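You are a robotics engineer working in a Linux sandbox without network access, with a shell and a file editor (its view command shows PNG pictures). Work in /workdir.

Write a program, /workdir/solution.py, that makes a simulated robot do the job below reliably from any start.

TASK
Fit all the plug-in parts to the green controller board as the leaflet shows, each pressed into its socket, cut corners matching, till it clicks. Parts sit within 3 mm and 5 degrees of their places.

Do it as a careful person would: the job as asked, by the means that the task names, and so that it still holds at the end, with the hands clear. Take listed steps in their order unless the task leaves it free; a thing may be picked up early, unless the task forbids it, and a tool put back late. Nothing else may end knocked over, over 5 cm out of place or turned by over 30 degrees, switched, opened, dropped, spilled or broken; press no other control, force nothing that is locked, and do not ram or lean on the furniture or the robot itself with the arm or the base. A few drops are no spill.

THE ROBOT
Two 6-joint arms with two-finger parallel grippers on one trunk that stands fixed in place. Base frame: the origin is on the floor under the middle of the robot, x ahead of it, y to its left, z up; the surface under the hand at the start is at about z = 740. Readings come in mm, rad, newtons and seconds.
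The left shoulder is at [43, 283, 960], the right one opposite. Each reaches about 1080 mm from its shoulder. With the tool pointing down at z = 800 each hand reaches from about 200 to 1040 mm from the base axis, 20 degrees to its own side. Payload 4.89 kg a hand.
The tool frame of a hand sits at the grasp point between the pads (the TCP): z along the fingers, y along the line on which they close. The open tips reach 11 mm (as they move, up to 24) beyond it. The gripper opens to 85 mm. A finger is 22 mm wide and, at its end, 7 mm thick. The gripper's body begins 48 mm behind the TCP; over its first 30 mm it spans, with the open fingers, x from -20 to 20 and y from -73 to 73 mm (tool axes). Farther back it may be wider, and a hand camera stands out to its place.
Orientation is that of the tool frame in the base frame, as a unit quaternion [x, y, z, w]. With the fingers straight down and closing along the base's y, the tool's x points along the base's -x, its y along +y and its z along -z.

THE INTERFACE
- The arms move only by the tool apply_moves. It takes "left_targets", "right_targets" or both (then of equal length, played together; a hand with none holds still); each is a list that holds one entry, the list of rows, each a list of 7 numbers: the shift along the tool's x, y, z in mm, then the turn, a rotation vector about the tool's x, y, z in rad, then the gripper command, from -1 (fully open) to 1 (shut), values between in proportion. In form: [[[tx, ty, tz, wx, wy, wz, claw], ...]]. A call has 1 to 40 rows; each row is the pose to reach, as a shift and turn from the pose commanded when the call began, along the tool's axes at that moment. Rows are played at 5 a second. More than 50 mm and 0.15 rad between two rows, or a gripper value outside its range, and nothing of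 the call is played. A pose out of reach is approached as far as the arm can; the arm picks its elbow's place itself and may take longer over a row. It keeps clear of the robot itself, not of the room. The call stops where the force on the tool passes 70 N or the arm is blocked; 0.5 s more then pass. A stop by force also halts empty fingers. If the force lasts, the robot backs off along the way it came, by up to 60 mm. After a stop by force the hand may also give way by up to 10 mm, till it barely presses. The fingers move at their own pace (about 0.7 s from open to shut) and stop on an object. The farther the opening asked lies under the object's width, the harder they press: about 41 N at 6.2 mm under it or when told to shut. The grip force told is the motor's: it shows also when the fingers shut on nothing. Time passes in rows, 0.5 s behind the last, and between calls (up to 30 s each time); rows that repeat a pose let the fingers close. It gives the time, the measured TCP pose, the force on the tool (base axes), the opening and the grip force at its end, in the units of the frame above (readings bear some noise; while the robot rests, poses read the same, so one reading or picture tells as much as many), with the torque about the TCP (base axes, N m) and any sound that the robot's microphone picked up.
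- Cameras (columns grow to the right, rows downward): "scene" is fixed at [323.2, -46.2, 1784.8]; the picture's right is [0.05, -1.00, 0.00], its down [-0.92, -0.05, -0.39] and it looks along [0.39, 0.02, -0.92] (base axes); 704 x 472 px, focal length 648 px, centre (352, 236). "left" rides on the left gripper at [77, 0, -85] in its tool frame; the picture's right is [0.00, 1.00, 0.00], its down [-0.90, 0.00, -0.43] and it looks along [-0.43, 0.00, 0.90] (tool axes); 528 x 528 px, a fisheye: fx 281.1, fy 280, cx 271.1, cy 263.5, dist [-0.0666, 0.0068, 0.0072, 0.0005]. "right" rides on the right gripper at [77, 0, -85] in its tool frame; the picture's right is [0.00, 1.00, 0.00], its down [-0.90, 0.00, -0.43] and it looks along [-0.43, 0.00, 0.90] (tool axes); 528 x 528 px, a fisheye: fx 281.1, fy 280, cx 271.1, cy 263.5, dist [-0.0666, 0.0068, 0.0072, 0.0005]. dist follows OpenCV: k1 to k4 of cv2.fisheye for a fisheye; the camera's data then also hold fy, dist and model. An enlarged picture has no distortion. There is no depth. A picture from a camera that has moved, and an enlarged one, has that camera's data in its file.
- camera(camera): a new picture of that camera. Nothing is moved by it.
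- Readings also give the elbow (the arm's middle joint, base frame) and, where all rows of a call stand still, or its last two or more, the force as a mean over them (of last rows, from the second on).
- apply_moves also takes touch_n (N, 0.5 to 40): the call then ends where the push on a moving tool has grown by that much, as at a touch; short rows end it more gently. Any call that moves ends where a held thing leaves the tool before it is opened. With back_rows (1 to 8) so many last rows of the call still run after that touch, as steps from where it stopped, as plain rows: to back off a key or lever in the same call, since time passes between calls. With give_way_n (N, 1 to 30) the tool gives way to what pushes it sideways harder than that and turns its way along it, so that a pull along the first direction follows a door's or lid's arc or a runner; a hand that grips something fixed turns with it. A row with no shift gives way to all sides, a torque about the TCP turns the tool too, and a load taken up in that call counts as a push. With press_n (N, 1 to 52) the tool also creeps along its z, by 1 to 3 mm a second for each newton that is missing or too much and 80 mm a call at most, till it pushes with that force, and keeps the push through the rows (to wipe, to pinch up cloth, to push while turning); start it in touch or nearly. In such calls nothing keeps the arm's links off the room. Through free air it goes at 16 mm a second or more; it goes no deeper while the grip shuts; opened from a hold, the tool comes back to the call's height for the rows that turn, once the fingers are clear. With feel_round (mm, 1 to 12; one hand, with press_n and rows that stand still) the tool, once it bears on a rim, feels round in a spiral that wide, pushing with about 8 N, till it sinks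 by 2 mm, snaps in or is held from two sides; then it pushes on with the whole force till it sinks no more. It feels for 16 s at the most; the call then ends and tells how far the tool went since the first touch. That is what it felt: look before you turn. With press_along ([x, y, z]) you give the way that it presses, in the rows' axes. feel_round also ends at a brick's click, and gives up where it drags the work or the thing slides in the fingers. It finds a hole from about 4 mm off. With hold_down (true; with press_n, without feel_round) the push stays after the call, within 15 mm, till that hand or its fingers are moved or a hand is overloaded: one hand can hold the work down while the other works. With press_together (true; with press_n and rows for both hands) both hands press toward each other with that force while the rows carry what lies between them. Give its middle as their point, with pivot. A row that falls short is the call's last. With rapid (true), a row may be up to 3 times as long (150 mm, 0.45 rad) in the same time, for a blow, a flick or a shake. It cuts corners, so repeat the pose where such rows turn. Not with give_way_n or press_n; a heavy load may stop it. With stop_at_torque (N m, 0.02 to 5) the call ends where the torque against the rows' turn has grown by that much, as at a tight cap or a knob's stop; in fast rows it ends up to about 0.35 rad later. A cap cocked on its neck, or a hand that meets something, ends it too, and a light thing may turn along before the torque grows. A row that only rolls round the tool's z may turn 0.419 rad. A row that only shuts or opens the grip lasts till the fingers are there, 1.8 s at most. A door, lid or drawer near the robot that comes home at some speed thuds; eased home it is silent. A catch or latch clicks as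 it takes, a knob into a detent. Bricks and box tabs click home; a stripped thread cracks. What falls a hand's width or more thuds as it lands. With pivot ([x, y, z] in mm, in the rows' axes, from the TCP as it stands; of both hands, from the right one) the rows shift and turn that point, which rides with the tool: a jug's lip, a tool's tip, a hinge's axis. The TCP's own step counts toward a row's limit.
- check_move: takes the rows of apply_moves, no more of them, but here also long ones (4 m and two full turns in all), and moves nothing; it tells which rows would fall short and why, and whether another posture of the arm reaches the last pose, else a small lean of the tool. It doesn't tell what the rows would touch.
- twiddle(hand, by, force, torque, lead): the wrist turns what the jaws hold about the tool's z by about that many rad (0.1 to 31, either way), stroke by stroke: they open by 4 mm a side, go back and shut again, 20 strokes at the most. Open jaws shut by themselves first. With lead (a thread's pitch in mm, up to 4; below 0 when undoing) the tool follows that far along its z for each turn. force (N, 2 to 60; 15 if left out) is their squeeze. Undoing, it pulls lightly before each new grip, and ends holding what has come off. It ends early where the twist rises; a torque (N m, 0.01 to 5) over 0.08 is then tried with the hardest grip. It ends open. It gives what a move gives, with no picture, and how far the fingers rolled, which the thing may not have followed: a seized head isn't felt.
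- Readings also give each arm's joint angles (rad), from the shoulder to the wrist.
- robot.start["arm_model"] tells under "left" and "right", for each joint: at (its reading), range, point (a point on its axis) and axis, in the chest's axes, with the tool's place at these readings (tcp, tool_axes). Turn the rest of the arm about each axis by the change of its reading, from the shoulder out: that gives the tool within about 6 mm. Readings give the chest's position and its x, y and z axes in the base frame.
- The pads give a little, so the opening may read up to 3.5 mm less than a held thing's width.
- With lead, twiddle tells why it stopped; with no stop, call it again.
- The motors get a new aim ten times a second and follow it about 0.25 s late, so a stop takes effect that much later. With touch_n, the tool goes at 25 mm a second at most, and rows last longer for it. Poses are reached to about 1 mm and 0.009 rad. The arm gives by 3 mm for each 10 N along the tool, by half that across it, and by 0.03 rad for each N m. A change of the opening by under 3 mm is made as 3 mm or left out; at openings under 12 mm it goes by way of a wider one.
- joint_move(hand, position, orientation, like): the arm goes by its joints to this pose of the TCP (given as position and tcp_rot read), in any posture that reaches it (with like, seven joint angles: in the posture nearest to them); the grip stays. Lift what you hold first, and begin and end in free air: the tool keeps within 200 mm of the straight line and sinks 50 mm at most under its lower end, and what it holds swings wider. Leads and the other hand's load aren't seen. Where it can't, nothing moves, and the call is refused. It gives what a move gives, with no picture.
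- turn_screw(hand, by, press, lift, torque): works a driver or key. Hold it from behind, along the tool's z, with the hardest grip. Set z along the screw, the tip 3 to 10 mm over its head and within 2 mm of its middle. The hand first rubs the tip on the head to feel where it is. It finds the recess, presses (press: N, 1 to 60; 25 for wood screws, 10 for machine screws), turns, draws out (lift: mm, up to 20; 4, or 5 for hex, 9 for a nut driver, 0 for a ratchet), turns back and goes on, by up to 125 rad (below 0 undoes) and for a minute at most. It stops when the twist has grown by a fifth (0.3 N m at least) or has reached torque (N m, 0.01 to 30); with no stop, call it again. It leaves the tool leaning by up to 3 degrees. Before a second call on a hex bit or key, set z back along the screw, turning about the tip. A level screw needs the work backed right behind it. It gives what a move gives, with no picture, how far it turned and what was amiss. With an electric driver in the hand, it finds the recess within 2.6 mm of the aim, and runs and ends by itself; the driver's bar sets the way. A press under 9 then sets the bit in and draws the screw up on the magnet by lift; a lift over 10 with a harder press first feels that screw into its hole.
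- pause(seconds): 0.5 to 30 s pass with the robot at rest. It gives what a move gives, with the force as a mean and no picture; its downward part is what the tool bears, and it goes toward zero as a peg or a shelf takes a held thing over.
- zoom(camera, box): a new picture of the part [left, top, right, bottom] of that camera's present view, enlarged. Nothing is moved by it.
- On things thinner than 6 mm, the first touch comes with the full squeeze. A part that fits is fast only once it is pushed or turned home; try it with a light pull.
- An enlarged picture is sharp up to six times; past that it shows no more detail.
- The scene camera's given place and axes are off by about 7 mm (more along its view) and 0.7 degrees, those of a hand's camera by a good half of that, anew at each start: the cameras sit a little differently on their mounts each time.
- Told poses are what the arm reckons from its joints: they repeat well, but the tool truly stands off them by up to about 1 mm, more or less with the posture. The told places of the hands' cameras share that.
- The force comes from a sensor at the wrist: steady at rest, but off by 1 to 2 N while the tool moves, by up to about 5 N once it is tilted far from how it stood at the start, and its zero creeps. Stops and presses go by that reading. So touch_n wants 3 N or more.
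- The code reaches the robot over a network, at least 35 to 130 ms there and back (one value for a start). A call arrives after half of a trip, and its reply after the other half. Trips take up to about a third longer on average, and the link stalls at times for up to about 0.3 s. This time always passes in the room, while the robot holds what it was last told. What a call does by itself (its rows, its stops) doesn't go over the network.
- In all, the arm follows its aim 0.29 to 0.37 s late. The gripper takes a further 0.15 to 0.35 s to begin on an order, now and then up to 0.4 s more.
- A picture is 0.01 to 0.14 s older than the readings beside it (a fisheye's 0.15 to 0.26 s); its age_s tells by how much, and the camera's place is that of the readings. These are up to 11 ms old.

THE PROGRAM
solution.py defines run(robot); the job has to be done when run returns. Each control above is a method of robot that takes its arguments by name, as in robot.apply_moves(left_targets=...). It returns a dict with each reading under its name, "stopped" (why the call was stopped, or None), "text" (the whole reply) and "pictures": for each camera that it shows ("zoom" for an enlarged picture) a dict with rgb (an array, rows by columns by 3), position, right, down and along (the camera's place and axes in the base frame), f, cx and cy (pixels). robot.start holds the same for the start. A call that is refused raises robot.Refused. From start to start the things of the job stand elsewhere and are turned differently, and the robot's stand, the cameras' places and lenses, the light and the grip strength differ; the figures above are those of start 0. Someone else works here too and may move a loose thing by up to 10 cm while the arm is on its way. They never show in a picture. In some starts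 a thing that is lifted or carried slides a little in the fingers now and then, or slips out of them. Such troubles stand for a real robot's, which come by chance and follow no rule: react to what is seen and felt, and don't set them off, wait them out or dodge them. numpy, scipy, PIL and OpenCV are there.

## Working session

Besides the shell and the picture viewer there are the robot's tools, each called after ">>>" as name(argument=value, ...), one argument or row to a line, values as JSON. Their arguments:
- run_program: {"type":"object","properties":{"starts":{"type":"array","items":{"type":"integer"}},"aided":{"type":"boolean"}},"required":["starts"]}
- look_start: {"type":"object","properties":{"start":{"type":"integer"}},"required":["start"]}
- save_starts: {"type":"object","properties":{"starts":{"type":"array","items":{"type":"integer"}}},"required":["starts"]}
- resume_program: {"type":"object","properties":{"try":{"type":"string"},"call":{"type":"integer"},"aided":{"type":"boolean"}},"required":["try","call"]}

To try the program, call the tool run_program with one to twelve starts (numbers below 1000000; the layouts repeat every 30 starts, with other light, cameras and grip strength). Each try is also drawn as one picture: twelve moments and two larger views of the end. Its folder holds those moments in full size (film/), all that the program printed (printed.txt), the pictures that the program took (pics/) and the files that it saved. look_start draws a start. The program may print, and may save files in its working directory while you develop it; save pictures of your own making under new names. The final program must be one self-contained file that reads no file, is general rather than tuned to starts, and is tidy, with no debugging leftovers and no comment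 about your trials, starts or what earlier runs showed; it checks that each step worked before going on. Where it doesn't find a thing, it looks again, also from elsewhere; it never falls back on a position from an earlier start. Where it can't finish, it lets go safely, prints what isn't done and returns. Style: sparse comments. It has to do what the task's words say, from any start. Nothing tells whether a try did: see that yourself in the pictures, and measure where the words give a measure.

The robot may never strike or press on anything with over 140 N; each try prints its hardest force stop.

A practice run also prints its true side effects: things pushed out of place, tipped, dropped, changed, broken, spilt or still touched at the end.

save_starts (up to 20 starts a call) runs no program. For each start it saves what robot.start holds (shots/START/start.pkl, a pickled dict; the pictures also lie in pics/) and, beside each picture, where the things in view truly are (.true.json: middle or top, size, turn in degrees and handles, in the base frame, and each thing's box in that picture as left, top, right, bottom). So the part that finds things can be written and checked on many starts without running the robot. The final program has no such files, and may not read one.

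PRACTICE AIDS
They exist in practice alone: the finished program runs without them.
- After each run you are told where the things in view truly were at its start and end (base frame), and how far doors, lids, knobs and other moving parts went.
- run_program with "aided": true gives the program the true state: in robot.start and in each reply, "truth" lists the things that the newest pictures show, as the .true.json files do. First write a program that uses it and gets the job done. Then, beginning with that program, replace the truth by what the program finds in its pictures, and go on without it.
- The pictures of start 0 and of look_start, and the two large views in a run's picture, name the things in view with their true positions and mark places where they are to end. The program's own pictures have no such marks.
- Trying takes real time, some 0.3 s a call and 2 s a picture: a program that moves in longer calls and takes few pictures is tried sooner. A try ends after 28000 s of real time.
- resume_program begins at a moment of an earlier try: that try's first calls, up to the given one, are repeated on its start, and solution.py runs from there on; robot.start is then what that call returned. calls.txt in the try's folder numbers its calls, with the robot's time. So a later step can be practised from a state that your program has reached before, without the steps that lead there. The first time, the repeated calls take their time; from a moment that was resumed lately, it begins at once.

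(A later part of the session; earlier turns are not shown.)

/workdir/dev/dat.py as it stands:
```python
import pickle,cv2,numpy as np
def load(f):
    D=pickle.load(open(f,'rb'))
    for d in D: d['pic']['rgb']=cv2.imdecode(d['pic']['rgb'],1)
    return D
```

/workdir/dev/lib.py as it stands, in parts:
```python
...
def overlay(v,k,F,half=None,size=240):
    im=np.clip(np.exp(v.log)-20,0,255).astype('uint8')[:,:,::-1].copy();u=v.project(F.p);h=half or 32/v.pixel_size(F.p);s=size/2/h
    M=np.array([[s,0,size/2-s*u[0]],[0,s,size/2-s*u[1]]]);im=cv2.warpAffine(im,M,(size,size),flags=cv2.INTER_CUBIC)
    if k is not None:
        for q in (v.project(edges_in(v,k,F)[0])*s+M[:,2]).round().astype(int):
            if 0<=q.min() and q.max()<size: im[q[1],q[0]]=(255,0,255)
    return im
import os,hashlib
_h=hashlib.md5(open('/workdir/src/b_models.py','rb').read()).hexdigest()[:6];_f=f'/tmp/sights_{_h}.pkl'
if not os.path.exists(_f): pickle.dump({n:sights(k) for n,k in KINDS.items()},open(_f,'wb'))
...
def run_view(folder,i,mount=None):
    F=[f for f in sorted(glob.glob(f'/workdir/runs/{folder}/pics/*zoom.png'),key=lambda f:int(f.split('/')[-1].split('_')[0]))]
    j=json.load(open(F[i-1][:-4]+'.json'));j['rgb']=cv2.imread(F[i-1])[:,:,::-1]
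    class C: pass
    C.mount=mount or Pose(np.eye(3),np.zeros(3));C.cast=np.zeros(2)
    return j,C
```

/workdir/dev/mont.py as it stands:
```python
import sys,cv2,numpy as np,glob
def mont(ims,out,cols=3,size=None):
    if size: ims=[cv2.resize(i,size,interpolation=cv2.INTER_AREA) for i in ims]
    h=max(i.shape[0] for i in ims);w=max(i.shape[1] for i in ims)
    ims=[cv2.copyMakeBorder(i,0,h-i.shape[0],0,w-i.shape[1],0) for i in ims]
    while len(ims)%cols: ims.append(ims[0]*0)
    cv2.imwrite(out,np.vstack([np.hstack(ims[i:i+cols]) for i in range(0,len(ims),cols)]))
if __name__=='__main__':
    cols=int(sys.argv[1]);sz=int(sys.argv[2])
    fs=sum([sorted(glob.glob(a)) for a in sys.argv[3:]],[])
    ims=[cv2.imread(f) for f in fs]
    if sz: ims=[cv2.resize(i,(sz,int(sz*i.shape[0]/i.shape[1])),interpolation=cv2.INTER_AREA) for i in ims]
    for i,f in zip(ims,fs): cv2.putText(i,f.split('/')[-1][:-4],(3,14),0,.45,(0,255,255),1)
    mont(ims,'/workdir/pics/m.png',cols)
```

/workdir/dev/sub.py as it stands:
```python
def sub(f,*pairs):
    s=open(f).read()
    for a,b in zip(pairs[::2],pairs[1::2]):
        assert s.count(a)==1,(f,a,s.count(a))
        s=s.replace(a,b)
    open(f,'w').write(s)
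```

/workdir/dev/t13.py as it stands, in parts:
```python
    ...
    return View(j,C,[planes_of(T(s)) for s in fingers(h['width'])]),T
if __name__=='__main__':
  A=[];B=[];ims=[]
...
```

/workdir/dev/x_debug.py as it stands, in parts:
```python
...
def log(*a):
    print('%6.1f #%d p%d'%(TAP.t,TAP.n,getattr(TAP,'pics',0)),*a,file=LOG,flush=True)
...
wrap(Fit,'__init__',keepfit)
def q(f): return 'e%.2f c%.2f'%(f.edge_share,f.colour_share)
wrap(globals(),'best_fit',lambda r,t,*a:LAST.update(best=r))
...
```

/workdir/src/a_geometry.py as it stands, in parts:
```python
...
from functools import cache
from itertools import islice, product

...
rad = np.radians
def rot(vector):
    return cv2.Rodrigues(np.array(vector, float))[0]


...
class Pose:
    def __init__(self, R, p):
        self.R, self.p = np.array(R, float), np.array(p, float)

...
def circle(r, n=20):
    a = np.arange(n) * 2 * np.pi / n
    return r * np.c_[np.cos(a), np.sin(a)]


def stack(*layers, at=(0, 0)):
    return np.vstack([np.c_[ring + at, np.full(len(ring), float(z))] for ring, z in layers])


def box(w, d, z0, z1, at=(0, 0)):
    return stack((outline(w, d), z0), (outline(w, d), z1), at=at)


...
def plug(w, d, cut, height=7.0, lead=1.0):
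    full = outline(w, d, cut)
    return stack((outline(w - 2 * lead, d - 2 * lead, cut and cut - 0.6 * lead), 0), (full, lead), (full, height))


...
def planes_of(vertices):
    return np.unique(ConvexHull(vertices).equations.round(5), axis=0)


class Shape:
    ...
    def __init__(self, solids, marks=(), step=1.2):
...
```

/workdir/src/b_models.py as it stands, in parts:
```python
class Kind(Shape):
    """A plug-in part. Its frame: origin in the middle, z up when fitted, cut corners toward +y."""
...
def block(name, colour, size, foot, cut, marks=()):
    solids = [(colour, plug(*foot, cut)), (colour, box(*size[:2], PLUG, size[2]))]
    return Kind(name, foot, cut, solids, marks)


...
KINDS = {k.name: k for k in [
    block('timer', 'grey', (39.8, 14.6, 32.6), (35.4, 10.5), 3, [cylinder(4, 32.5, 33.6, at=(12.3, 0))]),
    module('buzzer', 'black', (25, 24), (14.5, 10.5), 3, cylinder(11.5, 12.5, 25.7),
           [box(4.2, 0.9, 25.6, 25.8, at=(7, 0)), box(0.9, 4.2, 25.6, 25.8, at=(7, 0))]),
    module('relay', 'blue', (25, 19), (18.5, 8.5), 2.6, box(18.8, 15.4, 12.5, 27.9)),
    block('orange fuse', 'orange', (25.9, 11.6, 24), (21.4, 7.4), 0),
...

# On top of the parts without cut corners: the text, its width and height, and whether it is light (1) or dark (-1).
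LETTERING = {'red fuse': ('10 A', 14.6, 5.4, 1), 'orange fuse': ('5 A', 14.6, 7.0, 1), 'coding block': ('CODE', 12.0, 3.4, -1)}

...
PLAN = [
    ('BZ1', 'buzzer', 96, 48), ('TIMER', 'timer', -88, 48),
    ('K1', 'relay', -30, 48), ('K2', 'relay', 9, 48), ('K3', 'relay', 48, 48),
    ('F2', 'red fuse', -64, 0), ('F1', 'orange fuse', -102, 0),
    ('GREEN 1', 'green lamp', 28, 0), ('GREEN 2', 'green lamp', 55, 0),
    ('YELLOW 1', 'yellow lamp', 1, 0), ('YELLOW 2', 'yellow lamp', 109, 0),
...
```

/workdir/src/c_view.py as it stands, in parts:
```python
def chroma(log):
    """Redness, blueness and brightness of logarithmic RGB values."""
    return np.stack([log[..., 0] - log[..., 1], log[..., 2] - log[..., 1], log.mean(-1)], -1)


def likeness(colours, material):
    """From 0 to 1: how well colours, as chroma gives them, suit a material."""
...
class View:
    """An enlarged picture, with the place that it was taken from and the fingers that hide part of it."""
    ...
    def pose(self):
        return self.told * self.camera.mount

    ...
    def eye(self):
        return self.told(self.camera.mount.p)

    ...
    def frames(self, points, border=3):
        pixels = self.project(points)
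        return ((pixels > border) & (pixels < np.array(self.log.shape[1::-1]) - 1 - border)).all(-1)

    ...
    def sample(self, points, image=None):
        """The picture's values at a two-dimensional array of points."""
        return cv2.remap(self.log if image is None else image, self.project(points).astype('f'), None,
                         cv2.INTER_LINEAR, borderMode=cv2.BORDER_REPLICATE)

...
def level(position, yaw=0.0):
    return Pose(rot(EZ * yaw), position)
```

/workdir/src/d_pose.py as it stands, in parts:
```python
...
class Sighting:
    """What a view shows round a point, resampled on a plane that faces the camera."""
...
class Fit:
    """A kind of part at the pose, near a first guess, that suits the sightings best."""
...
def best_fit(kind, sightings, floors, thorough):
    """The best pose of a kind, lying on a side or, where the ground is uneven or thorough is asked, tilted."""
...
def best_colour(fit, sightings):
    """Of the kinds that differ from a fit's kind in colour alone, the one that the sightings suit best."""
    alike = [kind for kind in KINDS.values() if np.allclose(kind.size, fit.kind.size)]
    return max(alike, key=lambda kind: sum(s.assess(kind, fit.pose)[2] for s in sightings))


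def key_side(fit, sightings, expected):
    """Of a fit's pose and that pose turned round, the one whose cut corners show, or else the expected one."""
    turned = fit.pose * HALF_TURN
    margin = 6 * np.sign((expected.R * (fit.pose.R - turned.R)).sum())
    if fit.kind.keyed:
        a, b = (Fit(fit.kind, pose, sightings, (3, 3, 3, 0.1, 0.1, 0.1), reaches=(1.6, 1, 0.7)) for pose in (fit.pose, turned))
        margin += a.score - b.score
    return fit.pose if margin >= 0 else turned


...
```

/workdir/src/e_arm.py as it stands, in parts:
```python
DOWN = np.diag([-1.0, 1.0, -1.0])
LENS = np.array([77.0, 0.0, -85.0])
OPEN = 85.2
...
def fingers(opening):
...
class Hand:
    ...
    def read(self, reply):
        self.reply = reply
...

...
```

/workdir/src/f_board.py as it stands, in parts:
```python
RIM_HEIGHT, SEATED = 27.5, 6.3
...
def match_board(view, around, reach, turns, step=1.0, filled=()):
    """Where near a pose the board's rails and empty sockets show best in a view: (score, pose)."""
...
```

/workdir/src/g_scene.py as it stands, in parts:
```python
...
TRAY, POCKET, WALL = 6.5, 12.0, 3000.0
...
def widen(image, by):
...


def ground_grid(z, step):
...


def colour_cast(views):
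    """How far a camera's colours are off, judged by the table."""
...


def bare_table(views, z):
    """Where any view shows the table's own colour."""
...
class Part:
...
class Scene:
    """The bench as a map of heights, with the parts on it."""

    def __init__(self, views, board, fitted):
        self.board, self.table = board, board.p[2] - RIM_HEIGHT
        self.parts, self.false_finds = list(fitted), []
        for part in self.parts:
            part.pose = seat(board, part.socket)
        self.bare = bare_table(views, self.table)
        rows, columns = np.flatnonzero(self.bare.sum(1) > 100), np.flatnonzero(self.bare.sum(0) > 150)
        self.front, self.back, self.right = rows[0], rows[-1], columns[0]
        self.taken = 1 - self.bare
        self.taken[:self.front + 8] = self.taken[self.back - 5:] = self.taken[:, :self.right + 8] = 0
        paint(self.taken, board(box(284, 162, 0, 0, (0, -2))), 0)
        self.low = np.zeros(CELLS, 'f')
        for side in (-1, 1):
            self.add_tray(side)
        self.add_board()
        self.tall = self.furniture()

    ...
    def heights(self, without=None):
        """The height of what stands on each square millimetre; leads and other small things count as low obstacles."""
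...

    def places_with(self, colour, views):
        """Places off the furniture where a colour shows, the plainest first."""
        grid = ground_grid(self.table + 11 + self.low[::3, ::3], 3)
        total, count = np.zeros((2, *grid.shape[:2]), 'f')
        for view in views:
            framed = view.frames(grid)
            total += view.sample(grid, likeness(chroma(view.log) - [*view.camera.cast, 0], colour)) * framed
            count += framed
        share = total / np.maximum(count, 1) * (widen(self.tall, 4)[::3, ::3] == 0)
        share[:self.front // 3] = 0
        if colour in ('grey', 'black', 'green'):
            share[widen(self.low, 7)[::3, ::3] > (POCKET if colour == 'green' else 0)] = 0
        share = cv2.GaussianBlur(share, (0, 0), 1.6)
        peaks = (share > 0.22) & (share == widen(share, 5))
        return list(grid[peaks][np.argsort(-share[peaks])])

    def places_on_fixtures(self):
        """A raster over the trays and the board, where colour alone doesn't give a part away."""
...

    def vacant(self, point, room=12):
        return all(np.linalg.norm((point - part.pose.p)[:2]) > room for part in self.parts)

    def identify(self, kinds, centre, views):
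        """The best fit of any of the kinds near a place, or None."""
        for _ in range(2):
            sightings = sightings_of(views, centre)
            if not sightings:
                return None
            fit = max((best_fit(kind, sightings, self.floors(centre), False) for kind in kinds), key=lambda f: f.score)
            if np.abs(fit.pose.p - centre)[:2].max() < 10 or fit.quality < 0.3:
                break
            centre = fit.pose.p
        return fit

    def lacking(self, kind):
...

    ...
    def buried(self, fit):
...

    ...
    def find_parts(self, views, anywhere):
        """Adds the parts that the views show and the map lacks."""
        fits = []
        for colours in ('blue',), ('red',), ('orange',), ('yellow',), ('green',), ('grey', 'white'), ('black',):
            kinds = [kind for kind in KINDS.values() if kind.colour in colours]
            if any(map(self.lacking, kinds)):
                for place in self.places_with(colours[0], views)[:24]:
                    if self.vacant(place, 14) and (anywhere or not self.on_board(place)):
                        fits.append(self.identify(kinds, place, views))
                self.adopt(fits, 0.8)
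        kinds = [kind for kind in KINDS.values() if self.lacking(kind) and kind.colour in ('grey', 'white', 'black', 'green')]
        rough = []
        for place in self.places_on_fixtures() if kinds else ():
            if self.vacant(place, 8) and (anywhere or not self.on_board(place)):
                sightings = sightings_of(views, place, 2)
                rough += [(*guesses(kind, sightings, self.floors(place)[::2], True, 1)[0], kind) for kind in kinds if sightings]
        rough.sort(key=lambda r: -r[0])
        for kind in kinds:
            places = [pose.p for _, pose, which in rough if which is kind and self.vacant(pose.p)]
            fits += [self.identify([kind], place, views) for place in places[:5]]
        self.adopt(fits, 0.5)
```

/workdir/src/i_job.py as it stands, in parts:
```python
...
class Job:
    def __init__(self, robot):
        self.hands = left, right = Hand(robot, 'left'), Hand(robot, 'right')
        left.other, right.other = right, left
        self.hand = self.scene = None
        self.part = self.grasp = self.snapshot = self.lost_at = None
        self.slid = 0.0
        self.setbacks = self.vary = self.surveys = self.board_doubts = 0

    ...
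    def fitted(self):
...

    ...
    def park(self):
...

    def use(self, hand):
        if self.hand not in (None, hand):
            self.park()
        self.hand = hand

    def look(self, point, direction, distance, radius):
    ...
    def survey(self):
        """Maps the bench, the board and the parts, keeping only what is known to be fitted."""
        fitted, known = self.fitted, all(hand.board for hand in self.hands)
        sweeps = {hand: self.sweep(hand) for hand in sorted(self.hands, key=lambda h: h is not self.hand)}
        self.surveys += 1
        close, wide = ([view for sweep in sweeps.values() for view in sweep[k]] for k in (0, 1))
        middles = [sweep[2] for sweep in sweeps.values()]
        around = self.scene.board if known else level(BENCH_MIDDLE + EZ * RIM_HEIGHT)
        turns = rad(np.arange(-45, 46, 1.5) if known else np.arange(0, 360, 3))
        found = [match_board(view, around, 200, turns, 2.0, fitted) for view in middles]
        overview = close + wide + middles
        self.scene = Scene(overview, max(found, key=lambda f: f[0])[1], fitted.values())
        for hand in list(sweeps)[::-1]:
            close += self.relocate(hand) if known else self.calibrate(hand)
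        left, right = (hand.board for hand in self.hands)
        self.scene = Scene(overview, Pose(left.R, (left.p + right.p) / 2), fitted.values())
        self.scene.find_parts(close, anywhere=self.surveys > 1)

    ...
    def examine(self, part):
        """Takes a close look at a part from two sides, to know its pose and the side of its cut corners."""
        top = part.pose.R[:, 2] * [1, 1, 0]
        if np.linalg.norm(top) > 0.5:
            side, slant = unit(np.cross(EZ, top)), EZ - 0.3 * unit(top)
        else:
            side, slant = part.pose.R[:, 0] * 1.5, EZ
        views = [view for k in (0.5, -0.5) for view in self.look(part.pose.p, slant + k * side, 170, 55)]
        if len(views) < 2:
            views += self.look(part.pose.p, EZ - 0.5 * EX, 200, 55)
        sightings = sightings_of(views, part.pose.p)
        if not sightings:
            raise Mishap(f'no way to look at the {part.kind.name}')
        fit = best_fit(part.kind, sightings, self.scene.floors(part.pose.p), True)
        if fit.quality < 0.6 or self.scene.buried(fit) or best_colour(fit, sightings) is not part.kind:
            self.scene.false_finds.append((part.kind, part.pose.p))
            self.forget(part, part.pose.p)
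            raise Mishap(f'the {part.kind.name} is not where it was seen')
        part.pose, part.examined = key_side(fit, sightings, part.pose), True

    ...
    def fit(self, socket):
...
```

```bash
cd /workdir/dev; export OMP_NUM_THREADS=1 OPENBLAS_NUM_THREADS=1; cat > t18.py <<'E'
from lib import *
M={'left':Pose(rot(rad([.2,.1,0])),[-1.4,-2,8]),'right':Pose(rot(rad([.1,-.2,-.3])),[.4,2.6,1.3])}
def V(i,side='left'):
    j,C=run_view('032_start10',i,M[side]);C.cast=np.zeros(2);v=View(j,C);C.cast=colour_cast([v]);return v
def lead(nw,nd,nh,bw,bd,bh,r0,r1,rh,cut=0):
    top=nh+bh
    return Kind('lead plug',(nw,nd),0,[('white',plug(nw,nd,cut,nh)),('white',stack((circle(r0),top),(circle(r1),top+rh))),('white',box(bw,bd,nh,top))],[])
pairs=[([279,280],[764.5,466.7,746.8]),([290,291],[640.4,310.5,746.6]),([297,298],[518.3,108.8,747.3])]
SS=[[Sighting(V(i),np.array(p)) for i in ii] for ii,p in pairs]
x=np.array([10.5,10.5,8,14,14,19,3.7,2.3,7.])
k=lead(*x)
import functools
sights=globals()['sights']
exec(open('../src/d_pose.py').read().split('class Sighting')[0])
P=[best_fit(k,S,np.array([740.]),False) for S in SS]
for f in P: print(f.pose.p,f.edge_share,f.colour_share,f.score)
def ev(x):
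    k=lead(*x);F=[Fit(k,p.pose,S,(3,3,3,.1,.1,.1)) for p,S in zip(P,SS)];return np.mean([f.score for f in F]),F
best,F=ev(x)
for step in (.8,.8,.4,.2):
    for i in range(len(x)):
        for s in (1,-1):
            while True:
                y=x.copy();y[i]+=s*step;v,G=ev(y)
                if v>best: best,x,F=v,y,G
                else: break
    P=F;print(x,best,[round(f.edge_share,2) for f in F],flush=True)
k=lead(*x)
mont([overlay(s.view,k,f.pose,size=400) for f,S in zip(F,SS) for s in S],'../pics/a.png',3)
for S in SS:
    f=best_fit(KINDS['coding block'],S,np.array([740.]),True);print('block',f.score,f.edge_share)
print([f.score for f in F],[f.pose.p for f in F])
E
python3 t18.py
```

```text
Traceback (most recent call last):
  File "/workdir/dev/t18.py", line 15, in <module>
    P=[best_fit(k,S,np.array([740.]),False) for S in SS]
       ~~~~~~~~^^^^^^^^^^^^^^^^^^^^^^^^^^^^
  File "/workdir/src/d_pose.py", line 188, in best_fit
    rough = guesses(kind, sightings, floors, True, 3)
  File "/workdir/src/d_pose.py", line 165, in guesses
    scores = sum(s.rough_scores(kind, turns, centres) for s in sightings) / len(sightings)
             ~~~^^^^^^^^^^^^^^^^^^^^^^^^^^^^^^^^^^^^^^^^^^^^^^^^^^^^^^^^^
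  File "/workdir/src/d_pose.py", line 165, in <genexpr>
    scores = sum(s.rough_scores(kind, turns, centres) for s in sightings) / len(sightings)
                 ~~~~~~~~~~~~~~^^^^^^^^^^^^^^^^^^^^^^
  File "/workdir/src/d_pose.py", line 83, in rough_scores
    edges, skin, worth = (table[(local[:, 2] @ SIGHT_LINES.T).argmax(1)] for table in sights(kind))
                                                                                      ~~~~~~^^^^^^
  File "/workdir/dev/lib.py", line 42, in <lambda>
    _S=pickle.load(open(_f,'rb'));sights=lambda k:_S[k.name]
                                                  ~~^^^^^^^^
KeyError: 'lead plug'
```

View /workdir/pics/a.png

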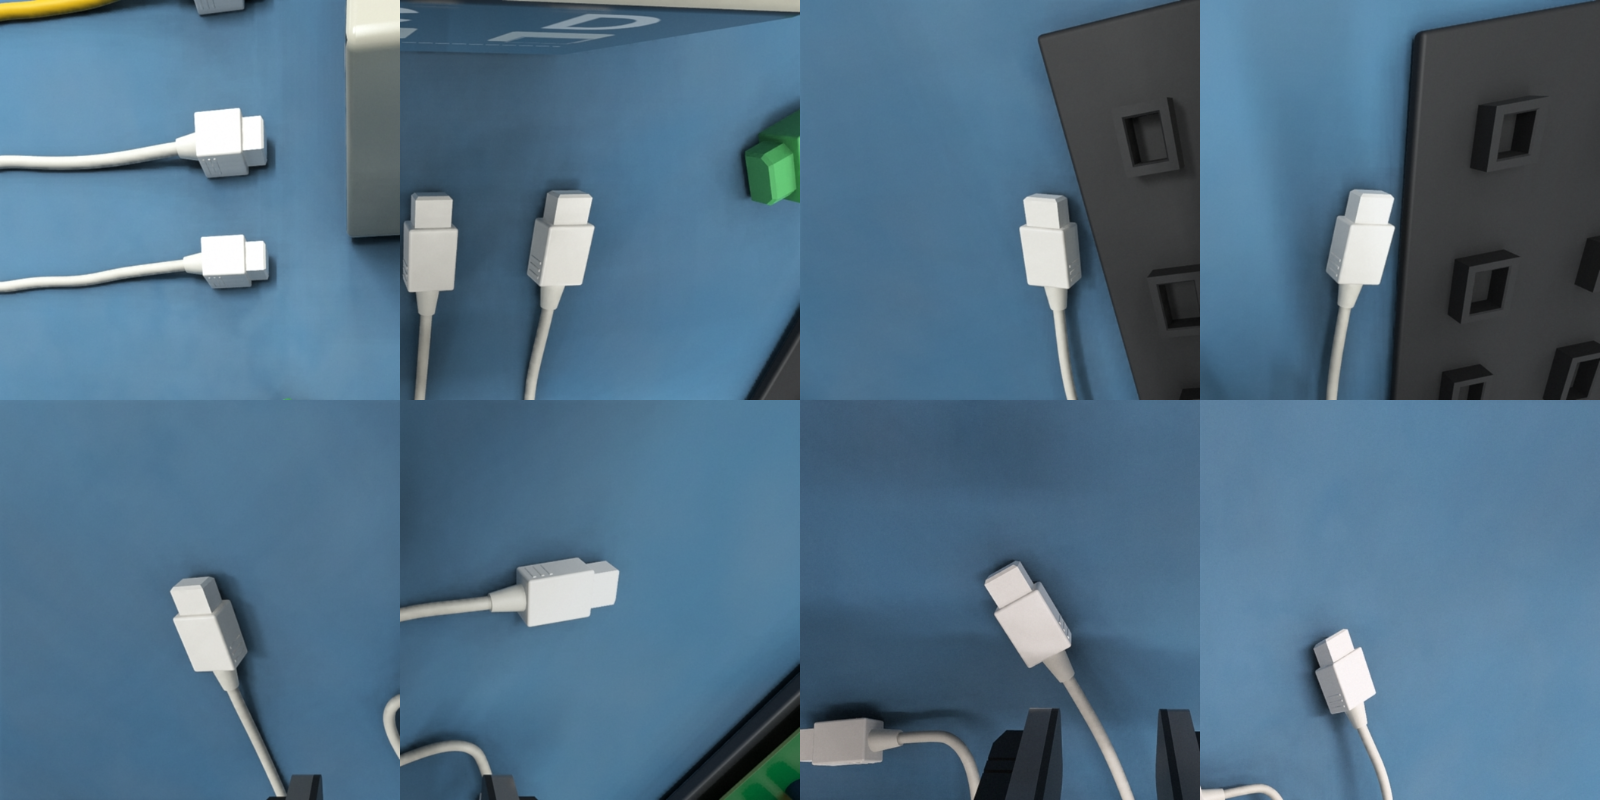

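```bash
cd /workdir/dev; export OMP_NUM_THREADS=1 OPENBLAS_NUM_THREADS=1; sed -i 's/_S=pickle.load(open(_f,.rb.));sights=lambda k:_S\[k.name\]/_S=pickle.load(open(_f,"rb"));_sights=sights;sights=lambda k:_S.get(k.name) or _sights(k)/' lib.py; sed -i '/^import functools/d;/^sights=globals/d;/^exec(open/d' t18.py; python3 t18.py
```

```text
[761.18 467.19 747.37] 0.4244974598362925 0.27699945904577733 172.8521923068581
[639.27 307.54 747.12] 0.39961463918170637 0.7134423193626619 373.60281365216804
[514.89 105.94 747.09] 0.38005412736342364 0.674096042296319 345.7828907896927
[ 9.7 10.5  9.6 13.2 14.  19.   5.3  3.1  8.6] 420.1229632819208 [np.float64(0.64), np.float64(0.57), np.float64(0.59)]
[ 9.7 10.5  9.6 13.2 14.  19.   4.5  3.1 10.2] 446.8557362898014 [np.float64(0.68), np.float64(0.61), np.float64(0.62)]
[ 9.7 10.5  9.6 13.2 14.  19.   4.1  3.1 10.2] 451.48440496006566 [np.float64(0.69), np.float64(0.62), np.float64(0.64)]
[ 9.7 10.5  9.6 13.2 14.  19.2  4.3  2.9 10.4] 456.49557238615245 [np.float64(0.7), np.float64(0.61), np.float64(0.65)]
block 194.81058537008153 0.506674981011264
block 360.51598387536774 0.4736677427272346
block 331.75331037764295 0.4464204765576871
[np.float64(334.9609892323261), np.float64(512.2414851032883), np.float64(522.2842428228431)] [array([759.46, 467.  , 745.43]), array([638.81, 306.04, 745.95]), array([513.29, 105.21, 745.7 ])]
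```

View /workdir/pics/a.png

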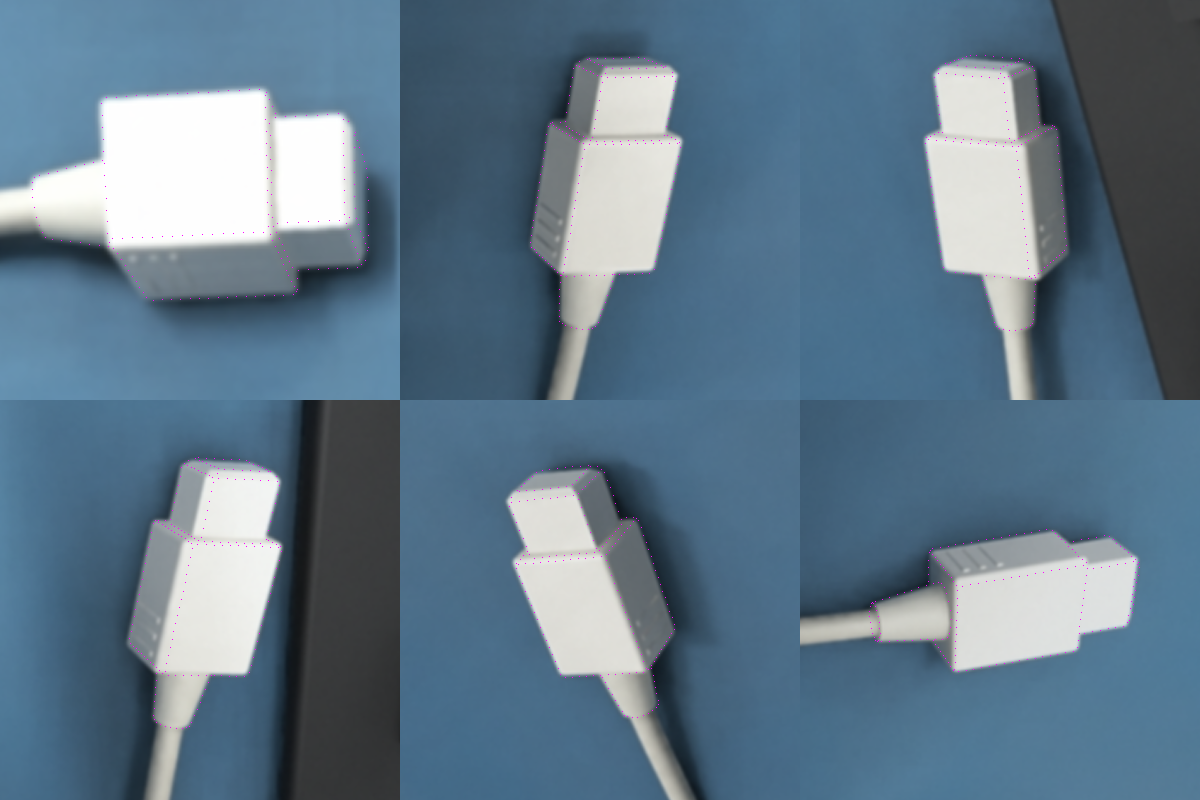

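```bash
cd /workdir; export OMP_NUM_THREADS=1 OPENBLAS_NUM_THREADS=1; head -20 src/a_geometry.py; PYTHONPATH=dev python3 - <<'E'
from sub import sub
sub('src/b_models.py',"""
# On top of the parts without""","""
# Not a part, but much like the coding block.
LEAD_PLUG = Kind('lead plug', (10, 10.4), 0, [
    ('white', plug(10, 10.4, 0, 9.6)), ('white', stack((circle(4.3), 28.8), (circle(2.9), 39.2))), ('white', box(13.4, 14, 9.6, 28.8))], [])

# On top of the parts without""")
sub('src/d_pose.py','''def key_side(''','''def is_lead_plug(fit, sightings, table):
    if fit.kind.colour != LEAD_PLUG.colour:
        return False
    rival = best_fit(LEAD_PLUG, sightings, np.array([table]), False)
    return rival.score > fit.score and rival.edge_share > fit.edge_share and np.linalg.norm(rival.pose.p - fit.pose.p) < 12


def key_side(''')
s=open('src/g_scene.py').read()
a=s.index('    def places_with');b=s.index('    def vacant')
s=s[:a]+'''    def peaks(self, grid, share, floor):
        """Where a share stands out, off the furniture and off fixtures higher than floor; the plainest first."""
        share = share * ((widen(self.tall, 4) == 0) & (widen(self.low, 7) <= floor))[::3, ::3]
        share[:self.front // 3] = 0
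        share = cv2.GaussianBlur(share, (0, 0), 1.6)
        peaks = (share > 0.22) & (share == widen(share, 5))
        return list(grid[peaks][np.argsort(-share[peaks])])

    def places_with(self, colour, views):
        grid = ground_grid(self.table + 11 + self.low[::3, ::3], 3)
        total, count = np.zeros((2, *grid.shape[:2]), 'f')
        for view in views:
            framed = view.frames(grid)
            total += view.sample(grid, likeness(chroma(view.log) - [*view.camera.cast, 0], colour)) * framed
            count += framed
        return self.peaks(grid, total / np.maximum(count, 1), {'grey': 0, 'black': 0, 'green': POCKET}.get(colour, WALL))

    def other_places(self, views):
        """Where colour alone may not give a part away: wherever the table is covered, and all over the trays and the board."""
        grid = ground_grid(self.table + 11 + self.low[::3, ::3], 3)
        framed = np.any([view.frames(grid) for view in views], 0)
        covered = cv2.blur(1 - bare_table(views, self.table + 8).astype('f'), (15, 15))[::3, ::3] * framed
        covered[:self.front // 3 + 6] = 0
        spots = [place for place in self.peaks(grid, covered, 0) if self.vacant(place, 14)]
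        return spots[:40] + list(grid[::7, ::7][widen(self.low, 12)[::21, ::21] > 0])

'''+s[b:]
open('src/g_scene.py','w').write(s)
sub('src/g_scene.py','''            centre = fit.pose.p
        return fit
''','''            centre = fit.pose.p
        return None if is_lead_plug(fit, sightings, self.table) else fit
''','''        kinds = [kind for kind in KINDS.values() if self.lacking(kind) and kind.colour in ('grey', 'white', 'black', 'green')]
        rough = []
        for place in self.places_on_fixtures() if kinds else ():''','''        kinds, rough = list(filter(self.lacking, KINDS.values())), []
        for place in self.other_places(views) if kinds else ():''','''            fits += [self.identify([kind], place, views) for place in places[:5]]
''','''            fits += islice(filter(None, (self.identify([kind], place, views) for place in places[:20])), 6)
''','''    def __init__(self, views, board, fitted):
        self.board, self.table = board, board.p[2] - RIM_HEIGHT
        self.parts, self.false_finds = list(fitted), []
''','''    def __init__(self, views, board, fitted, false_finds):
        self.board, self.table = board, board.p[2] - RIM_HEIGHT
        self.parts, self.false_finds = list(fitted), false_finds
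''')
sub('src/a_geometry.py','from itertools import product','from itertools import islice, product')
sub('src/i_job.py',"[1], fitted.values())","[1], fitted.values(), self.false_finds)","/ 2), fitted.values())","/ 2), fitted.values(), self.false_finds)",
"        self.slid = 0.0\n","        self.slid, self.false_finds = 0.0, []\n",
"""        if fit.quality < 0.6 or self.scene.buried(fit) or best_colour(fit, sightings) is not part.kind:
            self.scene.false_finds.append""","""        if (fit.quality < 0.6 or self.scene.buried(fit) or best_colour(fit, sightings) is not part.kind
                or is_lead_plug(fit, sightings, self.scene.table)):
            self.false_finds.append""",
"""        self.park()
        close, wide,""","""        self.park()
        hand.opening = OPEN
        close, wide,""")
E
grep -n "false_finds" src/*.py; cat src/f_board.py
```

```text
from copy import copy
from functools import cache
from itertools import islice, product

import cv2
import numpy as np
from numpy.lib.stride_tricks import sliding_window_view
from scipy import ndimage, sparse
from scipy.spatial import ConvexHull
from scipy.spatial.transform import Rotation

EX, EY, EZ = np.eye(3)
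rad = np.radians


def rot(vector):
    return cv2.Rodrigues(np.array(vector, float))[0]


def rotvec(R):
src/g_scene.py:61:    def __init__(self, views, board, fitted, false_finds):
src/g_scene.py:63:        self.parts, self.false_finds = list(fitted), false_finds
src/g_scene.py:186:            doubted = any(kind is fit.kind and np.linalg.norm(place - fit.pose.p) < 10 for kind, place in self.false_finds)
src/i_job.py:205:            self.scene.false_finds.append((part.kind, part.pose.p))


RIM_HEIGHT, SEATED = 27.5, 6.3
BLACK_SOCKETS = ('TIMER', 'F1', 'F2')
RAILS = [outline(14, 150) + (x, -2) for x in (-130, 130)]


def cream_rims(filled=()):
    return [KINDS[name].rim + (x, y) for label, name, x, y in PLAN if label not in (*BLACK_SOCKETS, *filled)]


def seat(board, socket):
    """The pose of a part that is fitted to a socket."""
    _, name, x, y = socket
    return board * level(np.array([x, y, -SEATED]) - KINDS[name].foot)


def match_board(view, around, reach, turns, step=1.0, filled=()):
    """Where near a pose the board's rails and empty sockets show best in a view: (score, pose)."""
    grid = plane_grid(around, 160 + reach, 160 + reach, step)
    shown = view.shows(grid.reshape(-1, 3)).reshape(grid.shape[:2])
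    image = detail(view.patch(grid, step)[..., 0]) * shown
    best, n = (-np.inf, around), round(160 / step)
    for turn in turns:
        def corners(ring):
            return [(((ring @ rot(EZ * turn)[:2, :2].T)[:, ::-1] / step + n) * 16).astype(int)]

        pattern = np.zeros((2 * n + 1, 2 * n + 1), np.uint8)
        for rim in cream_rims(filled):
            cv2.polylines(pattern, corners(rim - unit(rim - rim.mean(0)) * 1.4), True, 255, 1, cv2.LINE_AA, 4)
        for rail in RAILS:
            cv2.fillPoly(pattern, corners(rail), 90, cv2.LINE_AA, 4)
        pattern = detail(cv2.GaussianBlur(pattern.astype('f') / 255, (0, 0), 0.7))
        _, score, _, (j, i) = cv2.minMaxLoc(cv2.matchTemplate(image, pattern / np.abs(pattern).sum(), cv2.TM_CCORR))
        if score > best[0]:
            best = score, around * level([i * step - reach, j * step - reach, 0], turn)
    return best


def track_board(view, board, filled, screens=(), turn_slack=0.004):
    """Moves the board's pose onto its bright outlines in a view; also tells what share of them is matched."""
    rings = [along_ring(rail, -5.5, 4) for rail in RAILS] + [along_ring(rim, 0, 1.5) for rim in cream_rims(filled)]
    points, tangents = map(np.vstack, zip(*rings))
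    seen = view.shows(board(points), 12) & ~hidden(board(points), view.eye, screens)
    if seen.sum() < 15:
        return board, 0.0
    start = board
    for reach in (3, 2, 1.2, 0.8):
        P = board(points[seen])
        across, offset, contrast = view.find_edges(P, tangents[seen] @ board.R.T, reach, sign=-1)
        middle = P.mean(0)
        J = np.c_[across[:, :2], np.cross(P - middle, across)[:, 2]]
        pull = np.r_[(start(board.inv()(middle)) - middle)[:2], rotvec(start.R @ board.R.T)[2]]
        x = robust_step(J, offset, 1.0 * (contrast > 0.06), reach / 4, np.array([1.5, 1.5, turn_slack]) ** -2, pull)
        board = level(middle + [x[0], x[1], 0], x[2]) * level(-middle) * board
    return board, np.mean((np.abs(offset - J @ x) < 0.5) & (contrast > 0.06))


def calibrate(camera, views, board, height_slack):
    """Fits the camera's mount and the board's pose to the sockets' rims in several views."""
    points, tangents = map(np.vstack, zip(*(along_ring(rim, 0, 2.5) for rim in cream_rims())))
    height = board.p[2]
    found = [match_board(view, board, 16, rad([-2, -1, 0, 1, 2]))[1] for view in views]
    board = Pose(found[0].R, np.mean([f.p for f in found], 0))
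    shifts = np.array([f.p - board.p for f in found])
    prior = np.r_[[4.0] * 3, [0.007] * 3, 100, 100, height_slack, 1, [0.4] * shifts.size] ** -2
    for reach in (2.5, 1.8, 1.2, 0.8, 0.8):
        blocks = []
        for k, view in enumerate(views):
            P = board(points) + shifts[k]
            across, offset, contrast = view.find_edges(P, tangents @ board.R.T, reach, sign=-1)
            J = np.zeros((len(P), len(prior)))
            J[:, :3], J[:, 3:6] = -across @ view.pose.R, -np.cross(P - view.eye, across) @ view.pose.R
            J[:, 6:9], J[:, 9], J[:, 10 + 3 * k:13 + 3 * k] = across, np.cross(P - board.p, across)[:, 2], across
            blocks.append(np.c_[J, np.where(contrast > 0.1, offset, 9)][view.shows(P)])
        A = np.vstack(blocks)
        pull = -np.r_[camera.mount.p, rotvec(camera.mount.R), 0, 0, board.p[2] - height, 0, shifts.ravel()]
        x = robust_step(A[:, :-1], A[:, -1], 8.0 * (A[:, -1] < 9), reach / 5, prior, pull)
        camera.mount = camera.mount * Pose(rot(x[3:6]), x[:3])
        board, shifts = Pose(rot(EZ * x[9]) @ board.R, board.p + x[6:9]), shifts + x[10:].reshape(-1, 3)
    return board, np.mean(np.abs(A[:, -1]) < 0.4) > 0.5 and np.abs(shifts).max() < 2.5Traceback (most recent call last):
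  File "<stdin>", line 63, in <module>
  File "/workdir/dev/sub.py", line 4, in sub
    assert s.count(a)==1,(f,a,s.count(a))
           ^^^^^^^^^^^^^
AssertionError: ('src/a_geometry.py', 'from itertools import product', 0)
```

```bash
cd /workdir; export OMP_NUM_THREADS=1 OPENBLAS_NUM_THREADS=1; PYTHONPATH=dev python3 - <<'E'
from sub import sub
sub('src/i_job.py',"[1], fitted.values())","[1], fitted.values(), self.false_finds)","/ 2), fitted.values())","/ 2), fitted.values(), self.false_finds)",
"        self.slid = 0.0\n","        self.slid, self.false_finds = 0.0, []\n",
"""        if fit.quality < 0.6 or self.scene.buried(fit) or best_colour(fit, sightings) is not part.kind:
            self.scene.false_finds.append""","""        if (fit.quality < 0.6 or self.scene.buried(fit) or best_colour(fit, sightings) is not part.kind
                or is_lead_plug(fit, sightings, self.scene.table)):
            self.false_finds.append""",
"""        self.park()
        close, wide,""","""        self.park()
        hand.opening = OPEN
        close, wide,""")
E
grep zoom runs/032_start10/calls.txt | sed -n '1,3p;25,31p' | cut -c1-200; cat runs/032_start10/pics/006_zoom.json | tr -d ' \n' | cut -c1-500; echo; cat dev/sum.py; ls runs/032_start11
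```

```text
5 9.5 s zoom
6 9.5 s zoom
8 11.3 s zoom
52 61.9 s zoom
54 65.3 s zoom
57 71.9 s zoom
63 89.6 s zoom
65 93.0 s zoom
68 99.5 s zoom
70 131.5 s zoom
{"position":[433.0,-329.5,1164.3],"right":[-0.0011,1.0,0.0006],"down":[0.9025,0.0008,0.4308],"along":[0.4308,0.001,-0.9025],"f":366.0,"cx":447.1,"cy":501.2,"age_s":0.179}

import sys,re
for d in sys.argv[1:]:
    L=open(d+'/log.txt').read().splitlines();out=[];t0=0
    for l in L:
        w=l.split()
        if len(w)<4: continue
        if w[3]=='=====': out.append(' | '+''.join(w[4:])+':')
        elif w[3]=='plan': out.append({'fit':'F','stand':'S','shift':'h'}[w[5]] if w[4]=='right' else {'fit':'F','stand':'S','shift':'h'}[w[5]]+"'")
        elif w[3]=='RECOVER': out.append('!')
        elif w[3]=='hold' and w[4]=='MOVED': out.append('~')
        elif w[3]=='enter' and 'False' in w[4]: out.append('x')
        elif w[3]=='survey': out.append('[survey %s]'%w[5]+(' '.join(w[8:]) if w[8]!='[]' else ''))
        elif w[3]=='!' and w[4]=='snap':
            m=re.search(r"press_n': (\d+)",l);out.append('(%s)'%(m.group(1) if m else 't'))
    print(d,''.join(out),L[-1])
calls.txt
film
film.png
holds.pkl
log.txt
pics
printed.txt
solution.py
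```

```bash
cd /workdir/dev; export OMP_NUM_THREADS=1 OPENBLAS_NUM_THREADS=1; cat > t19.py <<'E'
from lib import *
import re
class Cam:
    def __init__(s): s.mount=Pose(np.eye(3),np.zeros(3));s.cast=np.zeros(2)
def pic(folder,i):
    return run_view(folder,i)[0]
def replay(folder,first=1,n_extra=6,fitted={},cams=None,width=(85,85)):
    L=open(f'/workdir/runs/{folder}/log.txt').read()
    tabs=re.findall(r'table (\w+) ([\d.]+)',L);cal=re.findall(r'calib \d+ \[([^\]]*)\] True \[([^\]]*)\] \[([^\]]*)\]',L)
    C={};B={}
    for (s,z),(b,p,r) in zip(tabs,cal):
        C[s]=Cam();C[s].mount=Pose(rot(rad(np.array(r.split(),float))),np.array(p.split(),float));B[s]=np.array(b.split(),float)
    close,wide=[],[]
    for h in range(2):
        P=[pic(folder,first+12*h+k) for k in range(12)];side='left' if P[0]['position'][1]>0 else 'right';mine=[]
        for k,j in enumerate(P):
            tool=Pose(DOWN,j['position']-DOWN@LENS);v=View(j,C[side],[planes_of(tool(s)) for s in fingers(width[h])])
            (wide if k and np.allclose(j['position'],P[k-1]['position'],atol=1) else mine).append(v)
        C[side].cast=colour_cast(mine);close+=mine
    order=['left','right'] if side=='left' else ['right','left']
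    extra=[View(pic(folder,first+24+k),C[order[k>=n_extra//2]]) for k in range(n_extra)]
    board=match_board(extra[0],level((B['left']+B['right'])/2,-np.pi/2),3,rad(np.arange(-6,6.1,.5)),1.0,fitted)[1]
    parts=[]
    for s in PLAN:
        if s[0] in fitted: p=Part(KINDS[s[1]],None);p.socket=s;parts.append(p)
    return Scene(close+wide,board,parts,[]),close+extra,L
if __name__=='__main__':
  for f in sys.argv[1:]:
    if f=='second': S,V,L=replay('032_start10',80,2,dict.fromkeys(['BZ1','TIMER','K1','K2']),width=(0,85))
    else: S,V,L=replay(f)
    t=time.time();S.find_parts(V,f=='second')
    ex=[(k,np.array(p.split(),float)) for k,p in re.findall(r'examine ([a-z ]+) \[([^\]]*)\]',L)]
    odd=[(p.kind.name,p.pose.p.round()) for p in S.parts if not p.socket and min([np.linalg.norm(q-p.pose.p) for k,q in ex if k==p.kind.name]+[99])>8]
    print(f,'t %.0f'%(time.time()-t),len(S.parts),'lack',[k.name for k in KINDS.values() if S.lacking(k)],'odd',odd,flush=True)
E
(python3 t19.py second 032_start11 032_start13 030_start5 030_start7 031_start9 031_start31 > /tmp/o1 2>&1 & python3 t19.py 032_start10 032_start12 030_start6 030_start8 031_start30 031_start32 025_start3 > /tmp/o2 2>&1; wait); cat /tmp/o1 /tmp/o2
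```

```text
second t 115 17 lack ['red fuse'] odd [('relay', array([569., 109., 754.])), ('green lamp', array([746.,  98., 770.])), ('green terminal', array([732.,  89., 789.]))]
032_start11 t 43 18 lack [] odd []
032_start13 t 24 18 lack [] odd []
030_start5 t 47 18 lack [] odd []
030_start7 t 60 17 lack ['buzzer'] odd []
031_start9 t 20 18 lack [] odd []
031_start31 t 57 18 lack [] odd [('timer', array([ 522., -354.,  754.]))]
032_start10 t 61 18 lack [] odd []
032_start12 t 49 18 lack [] odd []
030_start6 t 27 18 lack [] odd []
030_start8 t 54 18 lack [] odd []
031_start30 t 67 18 lack [] odd []
031_start32 t 53 18 lack [] odd [('orange fuse', array([568., 293., 746.]))]
025_start3 t 58 18 lack [] odd [('relay', array([521., -72., 750.]))]
```

```bash
cd /workdir/dev; export OMP_NUM_THREADS=1 OPENBLAS_NUM_THREADS=1; grep -hE "survey|search" ../runs/030_start7/log.txt | head -3; grep -E "examine (red fuse|green|buzzer)" ../runs/032_start10/log.txt | cut -c1-120;  grep -E "examine (buzzer)" ../runs/030_start7/log.txt | cut -c1-120; cat > t20.py <<'E'
from t19 import *
S,V,L=replay('032_start10',80,2,dict.fromkeys(['BZ1','TIMER','K1','K2']),width=(0,85))
old=S.identify
def idn(kinds,c,v):
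    f=old(kinds,c,v)
    if f is None or f.quality>.45: print(c.round(),[k.name for k in kinds][:1],f and (f.kind.name,f.pose.p.round(),'e%.2f c%.2f'%(f.edge_share,f.colour_share)))
    return f
S.identify=idn
S.find_parts(V,True)
h=S.heights()-740;im=cv2.applyColorMap((np.log1p(h.clip(0,400)/3)*52).astype('uint8'),cv2.COLORMAP_TURBO)[::-1,::-1]
cv2.imwrite('../pics/a.png',im[130:1080,100:1700])
E
python3 t20.py
```

```text
 105.9 #72 p32 survey cpu 65 17 lack ['buzzer']
 178.0 #117 p56 survey cpu 43 18 lack []
 344.3 #192 p77 search cpu 3 lack []
 134.1 #72 p32 examine buzzer [834.   76.3 753.1] up [ 0. -0.  1.] e0.71 c0.53 2 moved [-0.1  1.  -0.1]  err [-0.   0.3 
 757.9 #418 p142 examine red fuse [ 924.5 -274.9  746.2] up [0. 1. 0.] e0.75 c0.71 2 moved [ 1.3 -0.4  0.1]  err [-0.5  
 962.7 #523 p164 examine green lamp [834.6 124.8 748.1] up [-0.   1.  -0.1] e0.72 c0.60 2 moved [ 0.9 -1.   0.1]  err [ 
1044.0 #562 p175 examine green lamp [ 861.4 -299.5  748.1] up [-0.   1.  -0.1] e0.70 c0.64 2 moved [ 1.   0.  -0.1]  err
2826.7 #1501 p451 examine green terminal [ 793.1 -157.9  752.3] up [ 0.5  0.9 -0. ] e0.77 c0.78 2 moved [-0.4 -0.3  0. ]
2939.6 #1560 p466 examine green terminal [788.5 392.6 747.7] up [ 0.  1. -0.] e0.77 c0.74 2 moved [ 0.4 -1.1 -0.2]  
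 212.9 #121 p58 examine buzzer [576.8 296.  759.6] up [ 0. -0.  1.] e0.73 c0.15 2 moved [ 0.1 -0.3  0.7]  err [-1.2  0. 
[715. 207. 758.] ['red fuse'] ('red lamp', array([709., 209., 754.]), 'e0.65 c0.68')
[ 694. -339.  751.] ['red fuse'] ('red lamp', array([ 695., -332.,  752.]), 'e0.58 c0.61')
[538. 291. 751.] ['orange fuse'] ('orange fuse', array([538., 293., 746.]), 'e0.58 c0.65')
[829. 255. 751.] ['orange fuse'] ('orange terminal', array([831., 255., 748.]), 'e0.60 c0.48')
[ 640. -384.  751.] ['yellow lamp'] ('yellow lamp', array([ 643., -387.,  748.]), 'e0.64 c0.61')
[931. 372. 751.] ['yellow lamp'] ('yellow lamp', array([924., 372., 748.]), 'e0.61 c0.58')
[787. 396. 751.] ['green lamp'] ('green terminal', array([788., 393., 748.]), 'e0.62 c0.72')
[832. 129. 751.] ['green lamp'] ('green lamp', array([833., 126., 748.]), 'e0.47 c0.56')
[ 865. -300.  751.] ['green lamp'] ('green lamp', array([ 860., -300.,  748.]), 'e0.39 c0.13')
[757. 663. 751.] ['timer'] None
[760. 609. 751.] ['timer'] None
[760. 510. 751.] ['timer'] None
[757. 465. 751.] ['timer'] None
[760. 564. 751.] ['timer'] None
[829. -93. 751.] ['timer'] ('grey terminal', array([831., -90., 748.]), 'e0.62 c0.29')
[ 664. -141.  751.] ['timer'] ('coding block', array([ 663., -142.,  748.]), 'e0.64 c0.02')
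[760. 702. 751.] ['timer'] None
[1075.  528.  751.] ['timer'] None
[1021.  261.  751.] ['timer'] None
[997. 357. 751.] ['timer'] None
[570. 110. 754.] ['relay'] ('relay', array([569., 109., 754.]), 'e0.54 c0.67')
[660. 117. 780.] ['relay'] ('relay', array([658., 114., 757.]), 'e0.37 c0.20')
[ 860. -300.  748.] ['green lamp'] ('green lamp', array([ 860., -300.,  748.]), 'e0.39 c0.13')
[835. 124. 748.] ['green lamp'] ('green lamp', array([834., 125., 748.]), 'e0.46 c0.59')
[570. 108. 756.] ['green lamp'] ('green lamp', array([569., 106., 756.]), 'e0.36 c0.64')
[745. 100. 770.] ['green lamp'] ('green lamp', array([746.,  98., 770.]), 'e0.36 c0.38')
[ 763. -120.  764.] ['coding block'] ('coding block', array([ 772., -120.,  758.]), 'e0.39 c0.22')
[774. 138. 755.] ['coding block'] ('coding block', array([773., 139., 757.]), 'e0.39 c0.36')
[ 650. -120.  756.] ['coding block'] ('coding block', array([ 649., -120.,  763.]), 'e0.40 c0.15')
[652. 140. 755.] ['coding block'] ('coding block', array([649., 141., 757.]), 'e0.46 c0.24')
[649. 140. 755.] ['coding block'] ('coding block', array([649., 140., 757.]), 'e0.41 c0.33')
[ 763. -120.  761.] ['grey terminal'] ('grey terminal', array([ 769., -121.,  753.]), 'e0.37 c0.25')
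[832. -90. 748.] ['grey terminal'] ('grey terminal', array([831., -90., 748.]), 'e0.62 c0.28')
[768. 140. 761.] ['grey terminal'] ('grey terminal', array([771., 140., 755.]), 'e0.38 c0.32')
[ 762. -100.  756.] ['green terminal'] ('green terminal', array([ 759., -100.,  762.]), 'e0.32 c0.43')
[740.  99. 774.] ['green terminal'] ('green terminal', array([732.,  89., 789.]), 'e0.44 c0.20')
```

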